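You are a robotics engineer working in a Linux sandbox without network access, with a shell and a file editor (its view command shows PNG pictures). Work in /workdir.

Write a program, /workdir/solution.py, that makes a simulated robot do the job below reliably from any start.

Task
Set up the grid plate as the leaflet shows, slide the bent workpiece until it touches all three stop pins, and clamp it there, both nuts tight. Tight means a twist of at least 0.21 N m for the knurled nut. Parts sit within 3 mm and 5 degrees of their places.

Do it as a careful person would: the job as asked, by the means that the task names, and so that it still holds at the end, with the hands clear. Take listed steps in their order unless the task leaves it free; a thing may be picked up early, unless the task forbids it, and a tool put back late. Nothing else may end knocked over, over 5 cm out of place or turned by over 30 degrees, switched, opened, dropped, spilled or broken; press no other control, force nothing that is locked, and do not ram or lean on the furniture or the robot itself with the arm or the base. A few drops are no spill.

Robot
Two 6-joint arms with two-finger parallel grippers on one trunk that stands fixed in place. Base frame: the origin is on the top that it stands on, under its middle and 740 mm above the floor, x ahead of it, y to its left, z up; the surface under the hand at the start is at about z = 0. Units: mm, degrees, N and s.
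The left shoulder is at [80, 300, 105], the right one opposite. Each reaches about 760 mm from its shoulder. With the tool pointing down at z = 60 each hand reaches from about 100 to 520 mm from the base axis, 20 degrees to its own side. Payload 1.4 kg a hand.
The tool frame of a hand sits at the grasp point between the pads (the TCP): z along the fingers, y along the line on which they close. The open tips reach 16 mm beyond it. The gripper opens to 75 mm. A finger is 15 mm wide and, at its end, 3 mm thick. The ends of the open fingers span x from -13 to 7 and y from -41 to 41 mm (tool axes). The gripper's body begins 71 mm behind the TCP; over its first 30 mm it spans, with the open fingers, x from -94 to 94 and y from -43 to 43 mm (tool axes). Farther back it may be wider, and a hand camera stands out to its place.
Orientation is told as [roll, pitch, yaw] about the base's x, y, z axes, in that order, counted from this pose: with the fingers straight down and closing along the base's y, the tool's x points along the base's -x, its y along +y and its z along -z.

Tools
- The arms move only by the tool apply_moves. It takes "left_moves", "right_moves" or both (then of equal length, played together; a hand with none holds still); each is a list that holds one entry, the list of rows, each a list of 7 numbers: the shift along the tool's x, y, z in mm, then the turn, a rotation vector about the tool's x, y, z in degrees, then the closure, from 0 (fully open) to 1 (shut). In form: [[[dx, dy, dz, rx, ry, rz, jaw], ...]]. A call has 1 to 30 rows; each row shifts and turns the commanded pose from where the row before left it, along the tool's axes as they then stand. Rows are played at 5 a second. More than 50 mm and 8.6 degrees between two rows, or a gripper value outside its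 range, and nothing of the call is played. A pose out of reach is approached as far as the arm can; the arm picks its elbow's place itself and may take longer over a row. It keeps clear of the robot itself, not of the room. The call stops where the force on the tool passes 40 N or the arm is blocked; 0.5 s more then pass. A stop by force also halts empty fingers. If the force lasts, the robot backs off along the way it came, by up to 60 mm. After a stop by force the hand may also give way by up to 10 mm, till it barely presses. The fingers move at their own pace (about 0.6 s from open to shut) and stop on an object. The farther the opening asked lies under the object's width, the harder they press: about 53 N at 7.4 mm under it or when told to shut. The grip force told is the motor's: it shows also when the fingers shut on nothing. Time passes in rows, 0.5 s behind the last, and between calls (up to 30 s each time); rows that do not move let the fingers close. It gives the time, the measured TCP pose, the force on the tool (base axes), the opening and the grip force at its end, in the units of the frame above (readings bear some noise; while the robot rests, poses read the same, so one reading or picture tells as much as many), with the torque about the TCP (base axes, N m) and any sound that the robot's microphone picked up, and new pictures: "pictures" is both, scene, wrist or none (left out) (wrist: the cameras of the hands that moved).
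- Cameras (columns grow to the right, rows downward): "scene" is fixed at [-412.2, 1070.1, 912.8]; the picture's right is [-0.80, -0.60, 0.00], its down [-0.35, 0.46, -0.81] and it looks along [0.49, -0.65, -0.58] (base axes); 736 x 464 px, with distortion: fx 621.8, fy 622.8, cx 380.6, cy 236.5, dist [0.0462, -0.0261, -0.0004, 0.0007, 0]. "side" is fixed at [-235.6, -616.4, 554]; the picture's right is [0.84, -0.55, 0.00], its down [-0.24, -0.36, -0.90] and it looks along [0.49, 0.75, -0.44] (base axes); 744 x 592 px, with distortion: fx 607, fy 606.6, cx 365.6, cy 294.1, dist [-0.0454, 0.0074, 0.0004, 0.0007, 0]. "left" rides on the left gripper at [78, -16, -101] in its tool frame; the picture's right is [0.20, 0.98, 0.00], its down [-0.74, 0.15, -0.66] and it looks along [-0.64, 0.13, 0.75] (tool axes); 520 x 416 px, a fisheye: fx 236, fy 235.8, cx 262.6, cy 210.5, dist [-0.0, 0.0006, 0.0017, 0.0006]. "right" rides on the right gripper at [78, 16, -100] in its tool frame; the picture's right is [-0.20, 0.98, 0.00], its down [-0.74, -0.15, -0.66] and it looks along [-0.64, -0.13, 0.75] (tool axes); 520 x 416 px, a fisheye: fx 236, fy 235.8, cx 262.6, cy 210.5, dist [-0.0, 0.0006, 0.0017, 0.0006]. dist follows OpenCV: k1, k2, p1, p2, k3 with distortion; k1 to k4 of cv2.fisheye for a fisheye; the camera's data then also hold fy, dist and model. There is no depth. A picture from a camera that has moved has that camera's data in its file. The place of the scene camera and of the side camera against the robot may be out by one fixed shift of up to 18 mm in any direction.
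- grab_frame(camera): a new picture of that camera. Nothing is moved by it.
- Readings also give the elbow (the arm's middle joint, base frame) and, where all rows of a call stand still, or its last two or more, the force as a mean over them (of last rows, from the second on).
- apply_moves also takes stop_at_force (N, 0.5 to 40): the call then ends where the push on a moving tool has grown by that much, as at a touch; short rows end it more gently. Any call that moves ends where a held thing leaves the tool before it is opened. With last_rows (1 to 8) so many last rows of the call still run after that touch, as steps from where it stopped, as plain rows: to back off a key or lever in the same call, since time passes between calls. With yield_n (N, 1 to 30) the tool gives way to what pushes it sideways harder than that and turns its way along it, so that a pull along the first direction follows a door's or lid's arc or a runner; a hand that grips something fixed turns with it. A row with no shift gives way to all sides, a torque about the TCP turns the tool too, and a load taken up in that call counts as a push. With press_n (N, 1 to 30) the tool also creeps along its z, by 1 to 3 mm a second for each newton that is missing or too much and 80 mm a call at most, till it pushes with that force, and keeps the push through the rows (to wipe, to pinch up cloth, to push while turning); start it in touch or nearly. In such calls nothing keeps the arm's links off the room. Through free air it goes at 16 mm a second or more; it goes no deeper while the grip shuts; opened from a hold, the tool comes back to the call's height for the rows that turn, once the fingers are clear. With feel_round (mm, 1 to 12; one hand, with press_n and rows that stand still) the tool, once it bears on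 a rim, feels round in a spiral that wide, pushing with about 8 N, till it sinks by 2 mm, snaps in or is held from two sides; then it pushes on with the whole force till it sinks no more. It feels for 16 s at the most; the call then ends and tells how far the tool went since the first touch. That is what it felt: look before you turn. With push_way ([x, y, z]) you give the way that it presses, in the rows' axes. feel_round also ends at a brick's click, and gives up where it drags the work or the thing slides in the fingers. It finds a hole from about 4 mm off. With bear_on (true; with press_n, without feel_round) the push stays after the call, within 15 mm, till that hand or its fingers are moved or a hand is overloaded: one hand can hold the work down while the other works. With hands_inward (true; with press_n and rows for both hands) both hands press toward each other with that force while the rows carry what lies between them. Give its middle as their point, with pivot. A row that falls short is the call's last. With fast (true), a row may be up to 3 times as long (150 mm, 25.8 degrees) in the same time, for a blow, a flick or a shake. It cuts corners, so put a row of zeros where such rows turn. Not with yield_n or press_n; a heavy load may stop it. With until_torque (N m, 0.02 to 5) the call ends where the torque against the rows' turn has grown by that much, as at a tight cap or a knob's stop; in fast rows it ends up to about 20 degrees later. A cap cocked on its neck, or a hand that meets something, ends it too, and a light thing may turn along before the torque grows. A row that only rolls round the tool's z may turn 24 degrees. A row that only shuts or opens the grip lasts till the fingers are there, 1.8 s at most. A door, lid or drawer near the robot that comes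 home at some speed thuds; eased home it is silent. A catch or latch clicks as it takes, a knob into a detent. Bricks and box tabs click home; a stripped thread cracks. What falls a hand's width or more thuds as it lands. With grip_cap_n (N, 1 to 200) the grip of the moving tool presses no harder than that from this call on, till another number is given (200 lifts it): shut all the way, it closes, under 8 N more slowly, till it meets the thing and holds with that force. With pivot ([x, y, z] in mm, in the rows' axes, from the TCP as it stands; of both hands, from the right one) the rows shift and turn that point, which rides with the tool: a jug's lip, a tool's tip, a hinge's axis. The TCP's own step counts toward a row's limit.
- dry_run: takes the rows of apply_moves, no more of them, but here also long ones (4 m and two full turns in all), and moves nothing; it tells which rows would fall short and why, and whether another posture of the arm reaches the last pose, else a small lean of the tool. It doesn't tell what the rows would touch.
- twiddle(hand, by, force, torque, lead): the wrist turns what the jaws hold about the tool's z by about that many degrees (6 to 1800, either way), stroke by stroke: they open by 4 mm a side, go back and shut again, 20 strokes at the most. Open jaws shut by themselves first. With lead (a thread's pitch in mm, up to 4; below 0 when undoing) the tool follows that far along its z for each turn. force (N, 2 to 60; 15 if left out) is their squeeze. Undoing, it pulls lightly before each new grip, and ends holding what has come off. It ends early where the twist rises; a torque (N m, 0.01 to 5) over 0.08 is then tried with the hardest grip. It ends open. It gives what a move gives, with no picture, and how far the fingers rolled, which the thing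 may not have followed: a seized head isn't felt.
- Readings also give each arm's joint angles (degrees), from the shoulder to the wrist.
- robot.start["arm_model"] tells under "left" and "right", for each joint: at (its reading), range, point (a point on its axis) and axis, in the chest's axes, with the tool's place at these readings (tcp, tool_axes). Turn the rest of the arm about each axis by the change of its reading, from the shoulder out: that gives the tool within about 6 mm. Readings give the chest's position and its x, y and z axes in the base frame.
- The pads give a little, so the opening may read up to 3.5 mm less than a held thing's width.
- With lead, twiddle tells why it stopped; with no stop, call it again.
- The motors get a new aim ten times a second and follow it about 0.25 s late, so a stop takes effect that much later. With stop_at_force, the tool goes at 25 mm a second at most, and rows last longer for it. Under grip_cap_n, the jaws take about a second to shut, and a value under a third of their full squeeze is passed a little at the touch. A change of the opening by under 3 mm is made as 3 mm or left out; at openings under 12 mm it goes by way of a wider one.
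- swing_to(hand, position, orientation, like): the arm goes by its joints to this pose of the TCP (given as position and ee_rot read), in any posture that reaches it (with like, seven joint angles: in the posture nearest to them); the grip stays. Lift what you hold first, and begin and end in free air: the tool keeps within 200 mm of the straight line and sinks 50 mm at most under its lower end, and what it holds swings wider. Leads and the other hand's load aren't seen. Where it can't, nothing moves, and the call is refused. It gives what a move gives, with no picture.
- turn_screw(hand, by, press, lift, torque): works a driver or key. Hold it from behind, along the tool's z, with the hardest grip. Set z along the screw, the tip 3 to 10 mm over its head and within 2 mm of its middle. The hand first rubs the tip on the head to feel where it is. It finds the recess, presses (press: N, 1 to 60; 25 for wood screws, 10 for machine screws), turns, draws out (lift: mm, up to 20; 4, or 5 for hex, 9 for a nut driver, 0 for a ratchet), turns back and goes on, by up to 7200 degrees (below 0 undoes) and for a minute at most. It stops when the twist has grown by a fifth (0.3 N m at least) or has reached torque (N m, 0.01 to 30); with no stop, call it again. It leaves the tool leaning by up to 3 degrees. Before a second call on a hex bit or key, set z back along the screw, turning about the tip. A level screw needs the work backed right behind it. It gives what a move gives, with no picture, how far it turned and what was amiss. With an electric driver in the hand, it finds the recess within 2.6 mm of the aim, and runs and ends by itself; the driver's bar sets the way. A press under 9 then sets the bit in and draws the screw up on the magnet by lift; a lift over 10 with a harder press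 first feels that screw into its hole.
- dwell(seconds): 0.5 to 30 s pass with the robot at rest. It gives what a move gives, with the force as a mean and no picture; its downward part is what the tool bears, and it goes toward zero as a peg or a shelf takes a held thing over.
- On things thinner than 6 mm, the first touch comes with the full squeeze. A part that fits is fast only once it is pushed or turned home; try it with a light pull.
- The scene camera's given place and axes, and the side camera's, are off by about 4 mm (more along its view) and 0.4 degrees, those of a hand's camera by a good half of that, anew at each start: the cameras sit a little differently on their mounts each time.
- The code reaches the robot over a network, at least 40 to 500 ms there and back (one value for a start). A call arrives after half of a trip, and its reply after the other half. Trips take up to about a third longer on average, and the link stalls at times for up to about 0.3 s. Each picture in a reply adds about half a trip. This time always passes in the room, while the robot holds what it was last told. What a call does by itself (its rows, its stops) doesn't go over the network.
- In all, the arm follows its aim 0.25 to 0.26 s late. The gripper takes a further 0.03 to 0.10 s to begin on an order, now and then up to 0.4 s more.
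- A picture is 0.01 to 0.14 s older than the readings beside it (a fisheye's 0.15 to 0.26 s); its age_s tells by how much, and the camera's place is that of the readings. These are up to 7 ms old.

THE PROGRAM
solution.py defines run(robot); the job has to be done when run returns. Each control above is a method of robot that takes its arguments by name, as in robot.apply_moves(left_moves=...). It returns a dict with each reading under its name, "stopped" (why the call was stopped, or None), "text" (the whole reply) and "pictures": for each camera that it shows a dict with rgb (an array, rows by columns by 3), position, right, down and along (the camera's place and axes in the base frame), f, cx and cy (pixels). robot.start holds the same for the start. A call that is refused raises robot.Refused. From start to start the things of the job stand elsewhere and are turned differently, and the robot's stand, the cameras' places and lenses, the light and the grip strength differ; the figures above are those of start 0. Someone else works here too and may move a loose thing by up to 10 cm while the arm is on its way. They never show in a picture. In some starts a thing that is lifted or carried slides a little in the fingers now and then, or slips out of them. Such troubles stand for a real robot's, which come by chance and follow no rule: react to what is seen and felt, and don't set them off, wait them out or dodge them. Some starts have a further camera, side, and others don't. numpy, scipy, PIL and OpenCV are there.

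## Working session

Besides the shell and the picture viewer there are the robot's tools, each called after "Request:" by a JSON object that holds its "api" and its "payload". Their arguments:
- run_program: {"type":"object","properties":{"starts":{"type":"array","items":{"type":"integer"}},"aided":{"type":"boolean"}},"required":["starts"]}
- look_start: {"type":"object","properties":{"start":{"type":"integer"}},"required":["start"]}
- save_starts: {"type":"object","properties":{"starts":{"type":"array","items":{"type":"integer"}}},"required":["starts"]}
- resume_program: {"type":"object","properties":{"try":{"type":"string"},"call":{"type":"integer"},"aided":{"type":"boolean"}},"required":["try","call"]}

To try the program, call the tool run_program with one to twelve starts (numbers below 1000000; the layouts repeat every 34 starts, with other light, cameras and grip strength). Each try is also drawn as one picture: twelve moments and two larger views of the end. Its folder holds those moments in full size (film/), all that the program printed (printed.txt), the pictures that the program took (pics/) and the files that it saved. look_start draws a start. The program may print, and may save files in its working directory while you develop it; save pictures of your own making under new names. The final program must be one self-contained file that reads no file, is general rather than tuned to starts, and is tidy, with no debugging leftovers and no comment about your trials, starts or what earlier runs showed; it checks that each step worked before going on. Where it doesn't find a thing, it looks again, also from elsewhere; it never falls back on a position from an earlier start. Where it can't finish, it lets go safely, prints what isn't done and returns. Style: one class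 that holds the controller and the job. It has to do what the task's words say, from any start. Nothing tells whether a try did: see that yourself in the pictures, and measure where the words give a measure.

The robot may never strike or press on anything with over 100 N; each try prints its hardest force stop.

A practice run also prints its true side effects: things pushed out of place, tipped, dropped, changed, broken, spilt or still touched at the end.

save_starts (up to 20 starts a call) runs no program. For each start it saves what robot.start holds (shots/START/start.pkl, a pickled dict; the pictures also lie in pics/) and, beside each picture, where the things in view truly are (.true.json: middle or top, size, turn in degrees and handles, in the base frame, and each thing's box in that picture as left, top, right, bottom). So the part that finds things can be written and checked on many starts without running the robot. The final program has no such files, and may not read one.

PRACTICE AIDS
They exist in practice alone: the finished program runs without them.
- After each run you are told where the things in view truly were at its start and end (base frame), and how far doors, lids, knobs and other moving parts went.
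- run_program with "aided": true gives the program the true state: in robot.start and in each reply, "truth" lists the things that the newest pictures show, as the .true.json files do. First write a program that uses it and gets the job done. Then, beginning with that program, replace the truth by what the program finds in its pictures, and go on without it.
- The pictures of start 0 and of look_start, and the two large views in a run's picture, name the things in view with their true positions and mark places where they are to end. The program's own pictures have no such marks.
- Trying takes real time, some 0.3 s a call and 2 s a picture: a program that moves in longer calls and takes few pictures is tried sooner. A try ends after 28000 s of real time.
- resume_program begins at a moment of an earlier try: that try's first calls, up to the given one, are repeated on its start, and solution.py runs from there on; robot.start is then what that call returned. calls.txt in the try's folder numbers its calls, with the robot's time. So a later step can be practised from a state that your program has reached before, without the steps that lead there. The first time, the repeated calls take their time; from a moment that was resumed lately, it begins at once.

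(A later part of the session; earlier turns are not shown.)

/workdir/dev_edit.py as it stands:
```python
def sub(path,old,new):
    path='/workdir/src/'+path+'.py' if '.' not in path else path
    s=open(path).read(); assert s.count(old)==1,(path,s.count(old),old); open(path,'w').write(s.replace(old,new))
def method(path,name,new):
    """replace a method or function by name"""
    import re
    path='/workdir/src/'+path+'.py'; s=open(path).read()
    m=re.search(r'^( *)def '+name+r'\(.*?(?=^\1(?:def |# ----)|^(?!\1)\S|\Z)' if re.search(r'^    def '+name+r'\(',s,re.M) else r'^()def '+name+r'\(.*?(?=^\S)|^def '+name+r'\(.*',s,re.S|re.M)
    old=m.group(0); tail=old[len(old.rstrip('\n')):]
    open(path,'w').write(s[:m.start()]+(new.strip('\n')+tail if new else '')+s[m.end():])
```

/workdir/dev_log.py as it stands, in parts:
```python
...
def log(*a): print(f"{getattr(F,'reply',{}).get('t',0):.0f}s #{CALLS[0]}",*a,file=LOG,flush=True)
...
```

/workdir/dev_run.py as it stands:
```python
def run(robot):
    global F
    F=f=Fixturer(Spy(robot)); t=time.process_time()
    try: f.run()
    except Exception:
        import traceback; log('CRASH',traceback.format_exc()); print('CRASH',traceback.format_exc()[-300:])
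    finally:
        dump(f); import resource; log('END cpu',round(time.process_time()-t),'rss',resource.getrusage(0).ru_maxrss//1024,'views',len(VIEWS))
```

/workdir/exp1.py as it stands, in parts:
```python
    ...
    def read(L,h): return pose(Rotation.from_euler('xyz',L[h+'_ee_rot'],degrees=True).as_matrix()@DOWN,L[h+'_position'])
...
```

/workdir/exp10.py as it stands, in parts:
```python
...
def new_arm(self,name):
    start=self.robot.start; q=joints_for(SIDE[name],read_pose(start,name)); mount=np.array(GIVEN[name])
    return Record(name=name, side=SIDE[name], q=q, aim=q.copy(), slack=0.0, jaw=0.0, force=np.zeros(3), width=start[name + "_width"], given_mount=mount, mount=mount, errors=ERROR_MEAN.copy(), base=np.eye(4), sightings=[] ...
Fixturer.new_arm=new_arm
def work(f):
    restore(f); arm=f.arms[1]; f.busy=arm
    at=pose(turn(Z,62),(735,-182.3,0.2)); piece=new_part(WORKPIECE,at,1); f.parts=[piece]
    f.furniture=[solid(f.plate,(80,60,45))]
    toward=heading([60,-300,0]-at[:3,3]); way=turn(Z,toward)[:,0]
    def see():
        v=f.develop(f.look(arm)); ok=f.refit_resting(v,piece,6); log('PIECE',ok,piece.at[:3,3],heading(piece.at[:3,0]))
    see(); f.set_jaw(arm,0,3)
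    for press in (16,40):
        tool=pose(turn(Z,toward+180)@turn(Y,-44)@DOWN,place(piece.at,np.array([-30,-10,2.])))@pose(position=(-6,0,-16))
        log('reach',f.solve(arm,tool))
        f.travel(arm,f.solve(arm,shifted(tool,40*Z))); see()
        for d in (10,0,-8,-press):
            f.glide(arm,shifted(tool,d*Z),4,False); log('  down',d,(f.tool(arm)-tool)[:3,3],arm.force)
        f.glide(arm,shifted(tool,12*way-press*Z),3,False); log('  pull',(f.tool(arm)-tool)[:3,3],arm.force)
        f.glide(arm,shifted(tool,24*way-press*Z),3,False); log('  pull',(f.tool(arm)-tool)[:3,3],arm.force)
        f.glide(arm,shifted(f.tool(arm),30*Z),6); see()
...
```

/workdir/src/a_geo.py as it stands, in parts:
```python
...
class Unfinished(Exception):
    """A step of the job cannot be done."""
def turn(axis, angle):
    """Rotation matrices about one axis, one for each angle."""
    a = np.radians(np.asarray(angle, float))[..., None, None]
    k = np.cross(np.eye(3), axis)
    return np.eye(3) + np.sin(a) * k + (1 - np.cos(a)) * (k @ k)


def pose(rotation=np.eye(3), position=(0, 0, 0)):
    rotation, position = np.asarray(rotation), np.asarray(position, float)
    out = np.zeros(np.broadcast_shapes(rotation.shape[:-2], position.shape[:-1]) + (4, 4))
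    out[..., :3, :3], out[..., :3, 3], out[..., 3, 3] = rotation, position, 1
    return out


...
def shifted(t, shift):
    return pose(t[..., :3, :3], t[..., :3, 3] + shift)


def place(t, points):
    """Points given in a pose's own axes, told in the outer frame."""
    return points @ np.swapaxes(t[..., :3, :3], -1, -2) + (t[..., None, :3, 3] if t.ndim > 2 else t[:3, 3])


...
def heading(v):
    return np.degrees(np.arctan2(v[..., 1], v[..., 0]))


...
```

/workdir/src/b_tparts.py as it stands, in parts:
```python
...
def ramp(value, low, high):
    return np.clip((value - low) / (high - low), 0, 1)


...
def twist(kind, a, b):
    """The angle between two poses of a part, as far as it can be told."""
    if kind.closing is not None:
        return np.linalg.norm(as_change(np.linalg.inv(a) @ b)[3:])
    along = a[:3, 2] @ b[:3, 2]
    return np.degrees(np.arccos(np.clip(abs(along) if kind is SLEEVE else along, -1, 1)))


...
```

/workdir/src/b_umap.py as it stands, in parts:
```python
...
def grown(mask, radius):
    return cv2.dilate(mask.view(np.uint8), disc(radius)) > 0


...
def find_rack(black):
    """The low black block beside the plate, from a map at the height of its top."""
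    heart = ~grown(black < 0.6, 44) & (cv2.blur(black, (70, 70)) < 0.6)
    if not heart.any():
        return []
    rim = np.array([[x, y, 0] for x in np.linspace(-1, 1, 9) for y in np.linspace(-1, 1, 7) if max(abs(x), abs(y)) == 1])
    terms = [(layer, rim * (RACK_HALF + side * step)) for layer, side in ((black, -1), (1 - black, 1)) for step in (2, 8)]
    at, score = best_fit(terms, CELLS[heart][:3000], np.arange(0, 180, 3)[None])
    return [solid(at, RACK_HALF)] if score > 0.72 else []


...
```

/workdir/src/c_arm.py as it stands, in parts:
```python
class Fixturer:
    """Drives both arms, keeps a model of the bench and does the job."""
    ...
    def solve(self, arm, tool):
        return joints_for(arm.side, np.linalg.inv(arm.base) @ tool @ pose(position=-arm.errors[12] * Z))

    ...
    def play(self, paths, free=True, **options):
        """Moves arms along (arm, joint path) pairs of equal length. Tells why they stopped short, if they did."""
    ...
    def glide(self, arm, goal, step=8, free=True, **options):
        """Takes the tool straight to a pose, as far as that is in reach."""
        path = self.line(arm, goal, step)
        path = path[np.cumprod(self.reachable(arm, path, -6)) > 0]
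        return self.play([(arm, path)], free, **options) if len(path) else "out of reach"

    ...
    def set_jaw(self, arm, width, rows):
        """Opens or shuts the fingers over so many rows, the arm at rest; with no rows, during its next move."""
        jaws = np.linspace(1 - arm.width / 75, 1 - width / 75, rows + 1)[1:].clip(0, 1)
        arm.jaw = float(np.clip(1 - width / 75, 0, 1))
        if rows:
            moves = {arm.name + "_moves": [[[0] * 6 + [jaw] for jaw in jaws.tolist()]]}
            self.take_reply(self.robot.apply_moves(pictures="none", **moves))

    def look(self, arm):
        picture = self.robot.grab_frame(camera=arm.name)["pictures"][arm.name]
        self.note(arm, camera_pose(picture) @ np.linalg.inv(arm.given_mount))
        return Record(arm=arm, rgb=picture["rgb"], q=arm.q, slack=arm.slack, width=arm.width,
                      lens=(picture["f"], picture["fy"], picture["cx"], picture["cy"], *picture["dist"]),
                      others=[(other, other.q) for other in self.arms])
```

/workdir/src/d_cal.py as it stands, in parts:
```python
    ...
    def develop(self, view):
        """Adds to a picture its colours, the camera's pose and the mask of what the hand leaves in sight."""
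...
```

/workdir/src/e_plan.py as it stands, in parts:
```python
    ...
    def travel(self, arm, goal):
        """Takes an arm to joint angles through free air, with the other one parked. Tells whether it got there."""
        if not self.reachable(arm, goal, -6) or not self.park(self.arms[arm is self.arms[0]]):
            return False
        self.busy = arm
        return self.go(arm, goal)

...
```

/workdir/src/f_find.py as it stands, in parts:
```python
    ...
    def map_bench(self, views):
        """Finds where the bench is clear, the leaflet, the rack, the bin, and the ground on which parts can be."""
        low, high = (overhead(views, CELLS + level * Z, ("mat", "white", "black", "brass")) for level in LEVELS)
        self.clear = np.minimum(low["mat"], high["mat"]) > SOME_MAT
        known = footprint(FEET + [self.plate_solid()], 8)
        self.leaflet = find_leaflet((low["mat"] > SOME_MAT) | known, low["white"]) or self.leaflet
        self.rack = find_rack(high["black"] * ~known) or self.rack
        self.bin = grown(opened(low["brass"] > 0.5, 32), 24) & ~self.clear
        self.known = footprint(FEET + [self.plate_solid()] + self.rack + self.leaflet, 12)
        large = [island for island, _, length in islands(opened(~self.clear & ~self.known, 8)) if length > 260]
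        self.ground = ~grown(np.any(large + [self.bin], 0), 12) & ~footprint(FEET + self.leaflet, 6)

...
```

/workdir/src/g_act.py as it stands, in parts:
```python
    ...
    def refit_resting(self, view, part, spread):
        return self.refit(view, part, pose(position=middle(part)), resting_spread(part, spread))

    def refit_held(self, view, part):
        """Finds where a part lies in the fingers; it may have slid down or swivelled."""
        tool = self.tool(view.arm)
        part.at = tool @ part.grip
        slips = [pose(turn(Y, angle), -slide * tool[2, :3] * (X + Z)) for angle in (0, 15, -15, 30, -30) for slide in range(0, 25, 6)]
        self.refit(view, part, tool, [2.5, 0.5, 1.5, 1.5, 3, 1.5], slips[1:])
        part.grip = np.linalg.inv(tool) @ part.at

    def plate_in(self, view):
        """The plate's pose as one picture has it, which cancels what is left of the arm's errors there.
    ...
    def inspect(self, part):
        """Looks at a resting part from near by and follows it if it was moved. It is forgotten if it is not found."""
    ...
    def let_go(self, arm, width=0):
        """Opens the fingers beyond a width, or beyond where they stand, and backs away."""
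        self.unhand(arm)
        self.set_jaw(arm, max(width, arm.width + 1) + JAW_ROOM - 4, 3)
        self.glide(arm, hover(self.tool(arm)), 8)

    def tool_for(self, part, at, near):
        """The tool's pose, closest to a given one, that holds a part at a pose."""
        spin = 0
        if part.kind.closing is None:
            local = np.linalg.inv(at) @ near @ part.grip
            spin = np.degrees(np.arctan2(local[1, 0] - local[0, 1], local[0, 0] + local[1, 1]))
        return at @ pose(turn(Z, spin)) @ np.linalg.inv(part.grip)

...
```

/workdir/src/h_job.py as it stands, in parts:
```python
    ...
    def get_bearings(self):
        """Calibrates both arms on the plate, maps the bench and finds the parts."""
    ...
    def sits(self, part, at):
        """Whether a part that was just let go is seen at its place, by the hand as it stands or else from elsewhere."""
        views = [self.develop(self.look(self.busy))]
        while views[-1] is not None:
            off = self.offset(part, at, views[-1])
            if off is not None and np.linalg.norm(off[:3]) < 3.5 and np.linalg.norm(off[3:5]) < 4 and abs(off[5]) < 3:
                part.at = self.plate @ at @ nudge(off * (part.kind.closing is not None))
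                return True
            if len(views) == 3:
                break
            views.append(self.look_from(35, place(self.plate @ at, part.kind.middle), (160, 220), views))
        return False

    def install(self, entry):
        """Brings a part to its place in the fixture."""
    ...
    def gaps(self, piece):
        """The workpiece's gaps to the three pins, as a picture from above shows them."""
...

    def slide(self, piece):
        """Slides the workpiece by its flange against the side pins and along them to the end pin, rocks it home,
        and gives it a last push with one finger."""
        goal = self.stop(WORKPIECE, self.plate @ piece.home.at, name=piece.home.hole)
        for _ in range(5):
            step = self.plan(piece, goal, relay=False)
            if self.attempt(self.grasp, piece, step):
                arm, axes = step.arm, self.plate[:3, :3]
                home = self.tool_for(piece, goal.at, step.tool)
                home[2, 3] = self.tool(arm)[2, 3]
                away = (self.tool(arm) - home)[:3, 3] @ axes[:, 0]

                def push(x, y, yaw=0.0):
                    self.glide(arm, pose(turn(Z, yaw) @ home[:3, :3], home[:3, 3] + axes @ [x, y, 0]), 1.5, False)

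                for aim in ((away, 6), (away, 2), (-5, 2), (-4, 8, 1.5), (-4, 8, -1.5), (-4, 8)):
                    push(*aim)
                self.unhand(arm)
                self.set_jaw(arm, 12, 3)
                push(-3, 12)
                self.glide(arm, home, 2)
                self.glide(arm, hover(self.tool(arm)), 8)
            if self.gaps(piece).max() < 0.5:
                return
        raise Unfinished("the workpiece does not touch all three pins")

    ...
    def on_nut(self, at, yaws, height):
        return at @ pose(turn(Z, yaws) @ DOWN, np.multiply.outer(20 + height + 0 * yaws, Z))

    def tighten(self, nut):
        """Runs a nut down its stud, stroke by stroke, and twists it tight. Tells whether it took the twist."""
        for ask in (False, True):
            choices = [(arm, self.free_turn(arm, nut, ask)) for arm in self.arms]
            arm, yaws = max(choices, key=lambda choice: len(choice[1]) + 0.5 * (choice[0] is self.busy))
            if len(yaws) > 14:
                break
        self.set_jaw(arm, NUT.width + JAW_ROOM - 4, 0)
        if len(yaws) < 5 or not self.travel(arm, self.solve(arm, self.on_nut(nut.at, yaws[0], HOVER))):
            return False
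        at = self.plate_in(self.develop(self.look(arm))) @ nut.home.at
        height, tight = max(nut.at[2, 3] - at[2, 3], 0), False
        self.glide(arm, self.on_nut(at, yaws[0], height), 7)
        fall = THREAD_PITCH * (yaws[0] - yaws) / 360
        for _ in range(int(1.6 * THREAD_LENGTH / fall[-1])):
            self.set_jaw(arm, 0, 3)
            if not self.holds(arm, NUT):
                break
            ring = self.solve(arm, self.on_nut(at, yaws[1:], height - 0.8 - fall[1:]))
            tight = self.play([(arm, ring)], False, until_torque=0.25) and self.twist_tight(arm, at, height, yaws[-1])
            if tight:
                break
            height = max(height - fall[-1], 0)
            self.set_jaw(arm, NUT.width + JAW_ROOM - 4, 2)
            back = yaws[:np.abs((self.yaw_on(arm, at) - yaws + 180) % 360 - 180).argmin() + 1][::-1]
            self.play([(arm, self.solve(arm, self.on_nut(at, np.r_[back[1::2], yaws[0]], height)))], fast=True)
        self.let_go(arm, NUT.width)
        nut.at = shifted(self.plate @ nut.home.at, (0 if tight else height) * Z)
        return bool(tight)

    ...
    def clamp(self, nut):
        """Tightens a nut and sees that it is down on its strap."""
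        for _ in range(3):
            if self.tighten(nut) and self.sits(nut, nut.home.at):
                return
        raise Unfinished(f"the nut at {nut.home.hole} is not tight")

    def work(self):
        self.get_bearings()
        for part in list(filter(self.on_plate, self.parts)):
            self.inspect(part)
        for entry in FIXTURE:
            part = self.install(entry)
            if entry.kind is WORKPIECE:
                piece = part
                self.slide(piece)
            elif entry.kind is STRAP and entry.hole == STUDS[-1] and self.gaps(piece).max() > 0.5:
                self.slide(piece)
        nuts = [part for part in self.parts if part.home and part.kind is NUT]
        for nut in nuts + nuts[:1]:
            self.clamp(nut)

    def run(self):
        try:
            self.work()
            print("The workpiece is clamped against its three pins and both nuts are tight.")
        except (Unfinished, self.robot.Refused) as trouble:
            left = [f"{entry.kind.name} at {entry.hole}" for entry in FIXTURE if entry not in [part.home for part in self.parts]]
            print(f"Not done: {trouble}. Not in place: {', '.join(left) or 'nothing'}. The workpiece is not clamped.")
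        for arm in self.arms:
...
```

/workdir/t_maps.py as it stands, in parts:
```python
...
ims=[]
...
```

View /workdir/tmp/a.png

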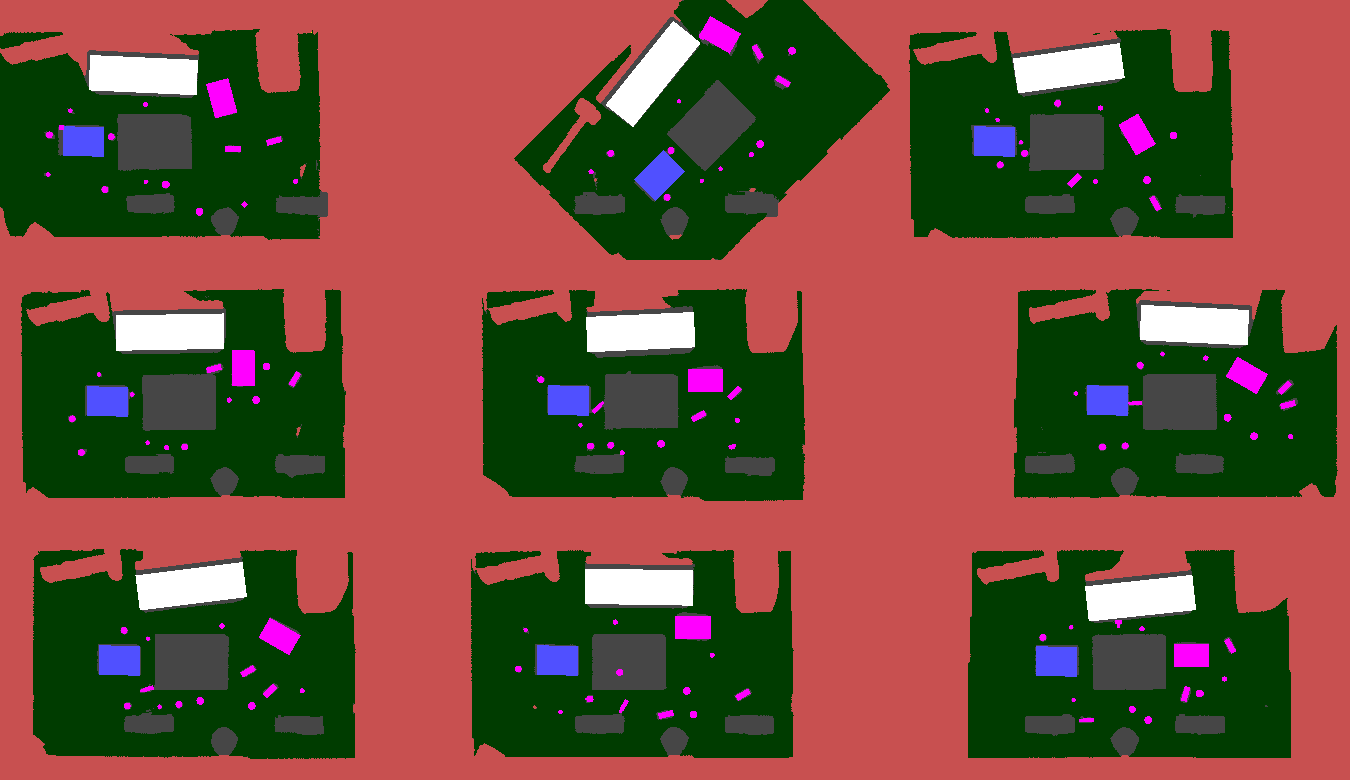

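```bash
cd /workdir && cat > tmp/e11.py <<'EOF'
from dev_edit import *
sub('f_find','find_rack(high["black"] * ~known)','find_rack(ramp(high["black"], 0.55, 0.95) * ~known)')
sub('b_umap','heart = ~grown(black < 0.6, 44)','heart = ~grown(black < 0.4, 44)')
sub('b_umap','if score > 0.72 else','if score > 0.68 else')
sub('h_job','''            if off is not None and np.linalg.norm(off[:3]) < 3.5 and np.linalg.norm(off[3:5]) < 4 and abs(off[5]) < 3:''',
'''            if off is not None and (np.abs(off) < ([9, 9, 4, 4, 4, 8] if part.kind is WORKPIECE else [3, 3, 3, 4, 4, 3])).all():''')
sub('h_job','''                arm, axes = step.arm, self.plate[:3, :3]
                home = self.tool_for(piece, goal.at, step.tool)
''','''                arm, axes, view = step.arm, self.plate[:3, :3], self.develop(self.look(step.arm))
                plate = self.plate_in(view)
                self.refit_held(view, piece)
                home = self.tool_for(piece, plate @ piece.home.at, step.tool)
''')
sub('h_job','''            if self.gaps(piece).max() < 0.5:
                return
''','''            if self.touches(piece):
                return
''')
sub('h_job','''    def slide(self, piece):''','''    def touches(self, piece):
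        return self.gaps(piece).max() < 0.5

    def slide(self, piece):''')
sub('h_job','''    def tighten(self, nut):
        """Runs a nut down its stud, stroke by stroke, and twists it tight. Tells whether it took the twist."""
        for ask''','''    def reach_nut(self, nut, end):
        """Brings open fingers round a nut at one end of their stroke. Gives the arm, the nut's lowest pose,
        the stroke's headings and the nut's height, or None."""
        for ask''')
sub('h_job','''        if len(yaws) < 5 or not self.travel(arm, self.solve(arm, self.on_nut(nut.at, yaws[0], HOVER))):
            return False
        at = self.plate_in(self.develop(self.look(arm))) @ nut.home.at
        height, tight = max(nut.at[2, 3] - at[2, 3], 0), False
        self.glide(arm, self.on_nut(at, yaws[0], height), 7)
        fall =''','''        if len(yaws) < 5 or not self.travel(arm, self.solve(arm, self.on_nut(nut.at, yaws[end], HOVER))):
            raise Unfinished(f"no hand can turn the nut at {nut.home.hole}")
        at = self.plate_in(self.develop(self.look(arm))) @ nut.home.at
        height = max(nut.at[2, 3] - (self.plate @ nut.home.at)[2, 3], 0)
        self.glide(arm, self.on_nut(at, yaws[end], height), 7)
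        return arm, at, yaws, height

    def loosen(self, nut):
        arm, at, yaws, height = self.reach_nut(nut, -1)
        self.set_jaw(arm, 0, 3)
        self.play([(arm, self.solve(arm, self.on_nut(at, yaws[::-1], height)))], False)
        self.let_go(arm, NUT.width)

    def tighten(self, nut):
        """Runs a nut down its stud, stroke by stroke, and twists it tight. Tells whether it took the twist."""
        arm, at, yaws, height = self.reach_nut(nut, 0)
        tight, fall = False,''')
sub('h_job',"the stroke's headings and the nut's height, or None.","the stroke's headings and the nut's height.")
method('h_job','work','''
    def work(self):
        self.get_bearings()
        for part in list(filter(self.on_plate, self.parts)):
            self.inspect(part)
        for entry in FIXTURE:
            part = self.install(entry)
            if entry.kind is WORKPIECE:
                piece = part
                self.slide(piece)
        nuts = [part for part in self.parts if part.home and part.kind is NUT]
        for _ in range(3):
            if not self.touches(piece):
                self.slide(piece)
            for nut in nuts + nuts[:1]:
                self.clamp(nut)
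            if self.touches(piece) or self.touches(piece):
                return
            for nut in nuts:
                self.loosen(nut)
        raise Unfinished("the workpiece leaves its pins as it is clamped")
''')
EOF
PYTHONPATH=. python tmp/e11.py; python t_maps.py 022_start1 022_start2 022_start20 | cut -c1-80; sed -i 's/failures=\[\], barred=\[\], held/failures=[], barred=[], trail=[], held/' exp10.py; python - <<'EOF'
s=open('/workdir/exp10.py').read()
s=s[:s.index("    for press in")]+'''    def at_tip(p,lean): return pose(turn(Z,toward+180)@turn(Y,-lean)@DOWN,p)@pose(position=(-6,0,-16))
    for press in (16,45):
        tool=at_tip(place(piece.at,np.array([-45,10,2.])),47)
        log('reach',f.solve(arm,tool))
        f.travel(arm,f.solve(arm,shifted(tool,50*Z))); see()
        for d in (10,0,-8,-press):
            f.glide(arm,shifted(tool,d*Z),4,False); log('  down',d,(f.tool(arm)-tool)[:3,3],arm.force)
        for d in (8,16,24,40,60):
            f.glide(arm,shifted(tool,d*way-press*Z),3,False); log('  pull',d,(f.tool(arm)-tool)[:3,3],arm.force); f.look(arm)
        f.glide(arm,shifted(f.tool(arm),50*Z),6); f.refit_resting(f.develop(f.look(arm)),piece,25); log('PIECE',piece.at[:3,3],heading(piece.at[:3,0]))
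Fixturer.work=work
'''
open('/workdir/exp10.py','w').write(s)
EOF
python build.py dev_log.py exp_cal.py exp10.py dev_run.py
```

```text
022_start1 [0.85, 0.8] leaf [-5.  3.] rack [312. 560.]  sle 0.46@153,-285 sle 0.
022_start2 [0.83, 0.8] leaf [-0. -4.] rack [176.  60.]  nut 0.37@735,-113 sle 0.
022_start20 [0.81, 0.76] leaf [7. 2.] rack [316. 416.]   MISS ['pin[427.0, 183.0
2213 lines
```

Request:
{"api": "resume_program", "payload": {"try": "022_start2", "call": 188}}

```text
start 2: the program ran to its end; ended at 494 s after 39 calls; force stops 0; side effects: none; picture: runs/025_start2/film.png
truly, at the start (base frame, mm): rest pad middle [91.0, 30.0, 15.0], turned 2.0 degrees; rest pad middle [279.0, 14.0, 15.0], turned -154.0 degrees; rest pad middle [267.0, 255.0, 15.0], turned -79.0 degrees; stop pin middle [205.0, -184.0, 28.0], turned -173.0 degrees; stop pin middle [474.0, -18.0, 28.0], turned 93.0 degrees; stop pin middle [157.0, -109.0, 28.0], turned 118.0 degrees; bent steel workpiece middle [736.0, -181.0, 17.0], turned 62.0 degrees; spacer sleeve middle [259.0, -308.0, 9.0], turned -112.0 degrees; clamp strap middle [670.0, -333.0, 5.0], turned -66.0 degrees; spacer sleeve middle [422.0, -559.0, 9.0], turned -65.0 degrees; clamp strap middle [553.0, -431.0, 5.0], turned -30.0 degrees; knurled nut middle [302.0, -343.0, 9.0], turned -72.0 degrees; knurled nut middle [672.0, -470.0, 9.0], turned 40.0 degrees; rubber mallet middle [325.0, 424.0, 29.0], turned -37.0 degrees; leaflet middle [597.0, 107.0, 133.0], turned -39.0 degrees
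truly, at the end (base frame, mm): rest pad middle [403.0, -177.0, 23.0], turned -42.0 degrees; rest pad middle [346.0, -177.0, 23.0], turned 89.0 degrees; rest pad middle [347.0, -120.0, 23.0], turned 131.0 degrees; stop pin middle [374.0, -92.0, 36.0], turned 174.0 degrees; stop pin middle [318.0, -92.0, 36.0], turned 167.0 degrees; stop pin middle [432.0, -148.0, 36.0], turned 72.0 degrees; bent steel workpiece middle [715.0, -188.0, 17.0], turned 55.0 degrees; spacer sleeve middle [259.0, -308.0, 9.0], turned -112.0 degrees; clamp strap middle [670.0, -333.0, 5.0], turned -66.0 degrees; spacer sleeve middle [422.0, -559.0, 9.0], turned -65.0 degrees; clamp strap middle [553.0, -431.0, 5.0], turned -30.0 degrees; knurled nut middle [302.0, -343.0, 9.0], turned -72.0 degrees; knurled nut middle [672.0, -470.0, 9.0], turned 40.0 degrees; rubber mallet middle [325.0, 424.0, 29.0], turned -37.0 degrees
The workpiece is clamped against its three pins and both nuts are tight.
```

```bash
cd /workdir && ls && wc -l src/*.py && cat runs/025_start2/log.txt | tail -60 && cat exp10.py
```

```text
build.py
dev_edit.py
dev_log.py
dev_off.py
dev_run.py
dev_util.py
exp1.py
exp10.py
exp2.py
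exp3.py
exp4.py
exp5.py
exp6.py
exp7.py
exp8.py
exp9.py
exp9_data.py
exp_base.py
exp_cal.py
kin.py
lg.sh
lint.py
mk_resume.py
pics
runs
shots
show.py
show2.py
solution.py
src
start0
t_all.py
t_all2.py
t_body.py
t_cal.py
t_chk.py
t_close.py
t_close2.py
t_col.py
t_dim.py
t_edge.py
t_fing.py
t_fing2.py
t_geo.py
t_grip.py
t_held.py
t_holes.py
t_id.py
t_insp.py
t_lag.py
t_lag2.py
t_lay.py
t_leaf.py
t_lock.py
t_map.py
t_maps.py
t_model.py
t_model2.py
t_model3.py
t_model4.py
t_model5.py
t_motor.py
t_plan.py
t_plates.py
t_pnp.py
t_prof.py
t_rack.py
t_rob.py
t_rough.py
t_route.py
t_self.py
t_self2.py
t_self3.py
t_self4.py
t_shape.py
t_shape2.py
t_steps.py
t_survey.py
t_track.py
t_why.py
t_wp.py
tmp
   189 src/a_geo.py
   251 src/b_see.py
   292 src/b_tparts.py
   135 src/b_umap.py
    11 src/b_vjob.py
   136 src/c_arm.py
   116 src/d_cal.py
   159 src/e_plan.py
   125 src/f_find.py
   146 src/f_grasp.py
   321 src/g_act.py
   225 src/h_job.py
     4 src/z_run.py
  2110 total
0s #1   fit v0 workpiece q=0.95 [ 0.8 -2.1 -0.9 -0.1 -0.3 -0.5 -0.1] at [ 735.8 -184.4    0.3]
0s #1 PIECE True [ 735.8 -184.4   -0.7] 61.5088844439967
419s #2 reach [  6.7  59.  -36.7 -68.1   2.4   2.2]
423s #4   fit v1 workpiece q=0.80 [ 2.5  3.3  0.3  0.5 -0.   0.9 -0.4] at [ 738.2 -181.1    0.6]
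423s #4   fit v1 workpiece q=0.90 [ 1.9  4.7  1.   0.5  0.1  0.8 -0.7] at [ 737.7 -179.7    1.3]
423s #4 PIECE True [ 737.7 -179.7    0.3] 62.31608605971868
426s #5   down 10 [ 0.3 -2.2  6.8] [ 8.3 -0.4  0. ]
427s #6   down 0 [ 2.6 -1.1  2.5] [8.  0.2 0.2]
428s #7   down -8 [6.5 0.4 1.4] [3.8 0.3 2.5]
430s #8   down -16 [9.3 1.3 0.5] [2.3 0.4 2.6]
432s #9   pull 8 [4.7 0.2 0.9] [-2.7  1.  -0.1]
435s #11   pull 16 [-2.6 -1.3  2.1] [7.4 0.5 0.6]
438s #13   pull 24 [-10.4  -3.6   3.2] [9.3 1.4 1.6]
441s #15   pull 40 [-24.1  -5.9   4.3] [8.  1.2 0.6]
445s #17   pull 60 [-43.4 -11.9   0.9] [4.2 0.3 1.1]
447s #20   fit v7 workpiece q=0.46 [ 3.7  3.2 -2.8 -0.5 -0.1  3.3 -0. ] at [ 741.4 -176.5   -1.4]
447s #20   fit v7 workpiece q=0.65 [ 3.6 10.4 -5.3 -0.  -0.2 -4.7  0.4] at [ 741.3 -169.3   -3.9]
447s #20   fit v7 workpiece q=0.99 [-22.   -5.8   0.9   0.1  -0.1  -6.6  -0.9] at [ 715.7 -185.5    2.2]
447s #20 PIECE [ 715.7 -185.5    1.2] 55.69272518132029
447s #20 reach [  7.2  52.  -24.1 -73.7   2.    1.8]
449s #22   fit v8 workpiece q=0.88 [ 0.4 -1.1 -1.  -0.4  0.  -0.7 -0.6] at [ 716.1 -186.5    1.3]
449s #22 PIECE True [ 716.1 -186.5    0.3] 54.95274208900581
452s #23   down 10 [ 0.2  0.3 13.3] [-2.7 -0.2  1.7]
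454s #24   down 0 [ 1.2 -0.4  4.9] [ 0.  -0.5  2.2]
455s #25   down -8 [ 2.1  0.3 -0.2] [-0.7 -0.5  2.4]
458s #26   down -45 [17.5  1.7 -3.5] [-2.6 -1.1  7.8]
463s #27   pull 8 [16.6  3.   0.5] [2.7 1.4 8.4]
468s #29   pull 16 [15.4  0.6  5.1] [5.2 1.4 7.8]
473s #31   pull 24 [11.3 -0.1  7.6] [8.8 1.1 7.7]
479s #33   pull 40 [-4.8 -2.2  8.1] [7.2 0.6 5.2]
485s #35   pull 60 [-15.8  -7.6  14.4] [7.7 2.9 5.4]
488s #38   fit v14 workpiece q=0.94 [ 0.2  1.9  1.7  0.6 -0.4  1.4 -0.8] at [ 716.2 -184.6    3. ]
488s #38 PIECE [ 716.2 -184.6    2. ] 56.39386710789037
494s #39 END cpu 1 rss 132 views 15
_init=Fixturer.__init__
def work(f):
    pass
def new_arm(self,name):
    start=self.robot.start; q=joints_for(SIDE[name],read_pose(start,name)); mount=np.array(GIVEN[name])
    return Record(name=name, side=SIDE[name], q=q, aim=q.copy(), slack=0.0, jaw=0.0, force=np.zeros(3), width=start[name + "_width"], given_mount=mount, mount=mount, errors=ERROR_MEAN.copy(), base=np.eye(4), sightings=[], failures=[], barred=[], trail=[], held=None)
Fixturer.new_arm=new_arm
def work(f):
    restore(f); arm=f.arms[1]; f.busy=arm
    at=pose(turn(Z,62),(735,-182.3,0.2)); piece=new_part(WORKPIECE,at,1); f.parts=[piece]
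    f.furniture=[solid(f.plate,(80,60,45))]
    toward=heading([60,-300,0]-at[:3,3]); way=turn(Z,toward)[:,0]
    def see():
        v=f.develop(f.look(arm)); ok=f.refit_resting(v,piece,6); log('PIECE',ok,piece.at[:3,3],heading(piece.at[:3,0]))
    see(); f.set_jaw(arm,0,3)
    def at_tip(p,lean): return pose(turn(Z,toward+180)@turn(Y,-lean)@DOWN,p)@pose(position=(-6,0,-16))
    for press in (16,45):
        tool=at_tip(place(piece.at,np.array([-45,10,2.])),47)
        log('reach',f.solve(arm,tool))
        f.travel(arm,f.solve(arm,shifted(tool,50*Z))); see()
        for d in (10,0,-8,-press):
            f.glide(arm,shifted(tool,d*Z),4,False); log('  down',d,(f.tool(arm)-tool)[:3,3],arm.force)
        for d in (8,16,24,40,60):
            f.glide(arm,shifted(tool,d*way-press*Z),3,False); log('  pull',d,(f.tool(arm)-tool)[:3,3],arm.force); f.look(arm)
        f.glide(arm,shifted(f.tool(arm),50*Z),6); f.refit_resting(f.develop(f.look(arm)),piece,25); log('PIECE',piece.at[:3,3],heading(piece.at[:3,0]))
Fixturer.work=work
```

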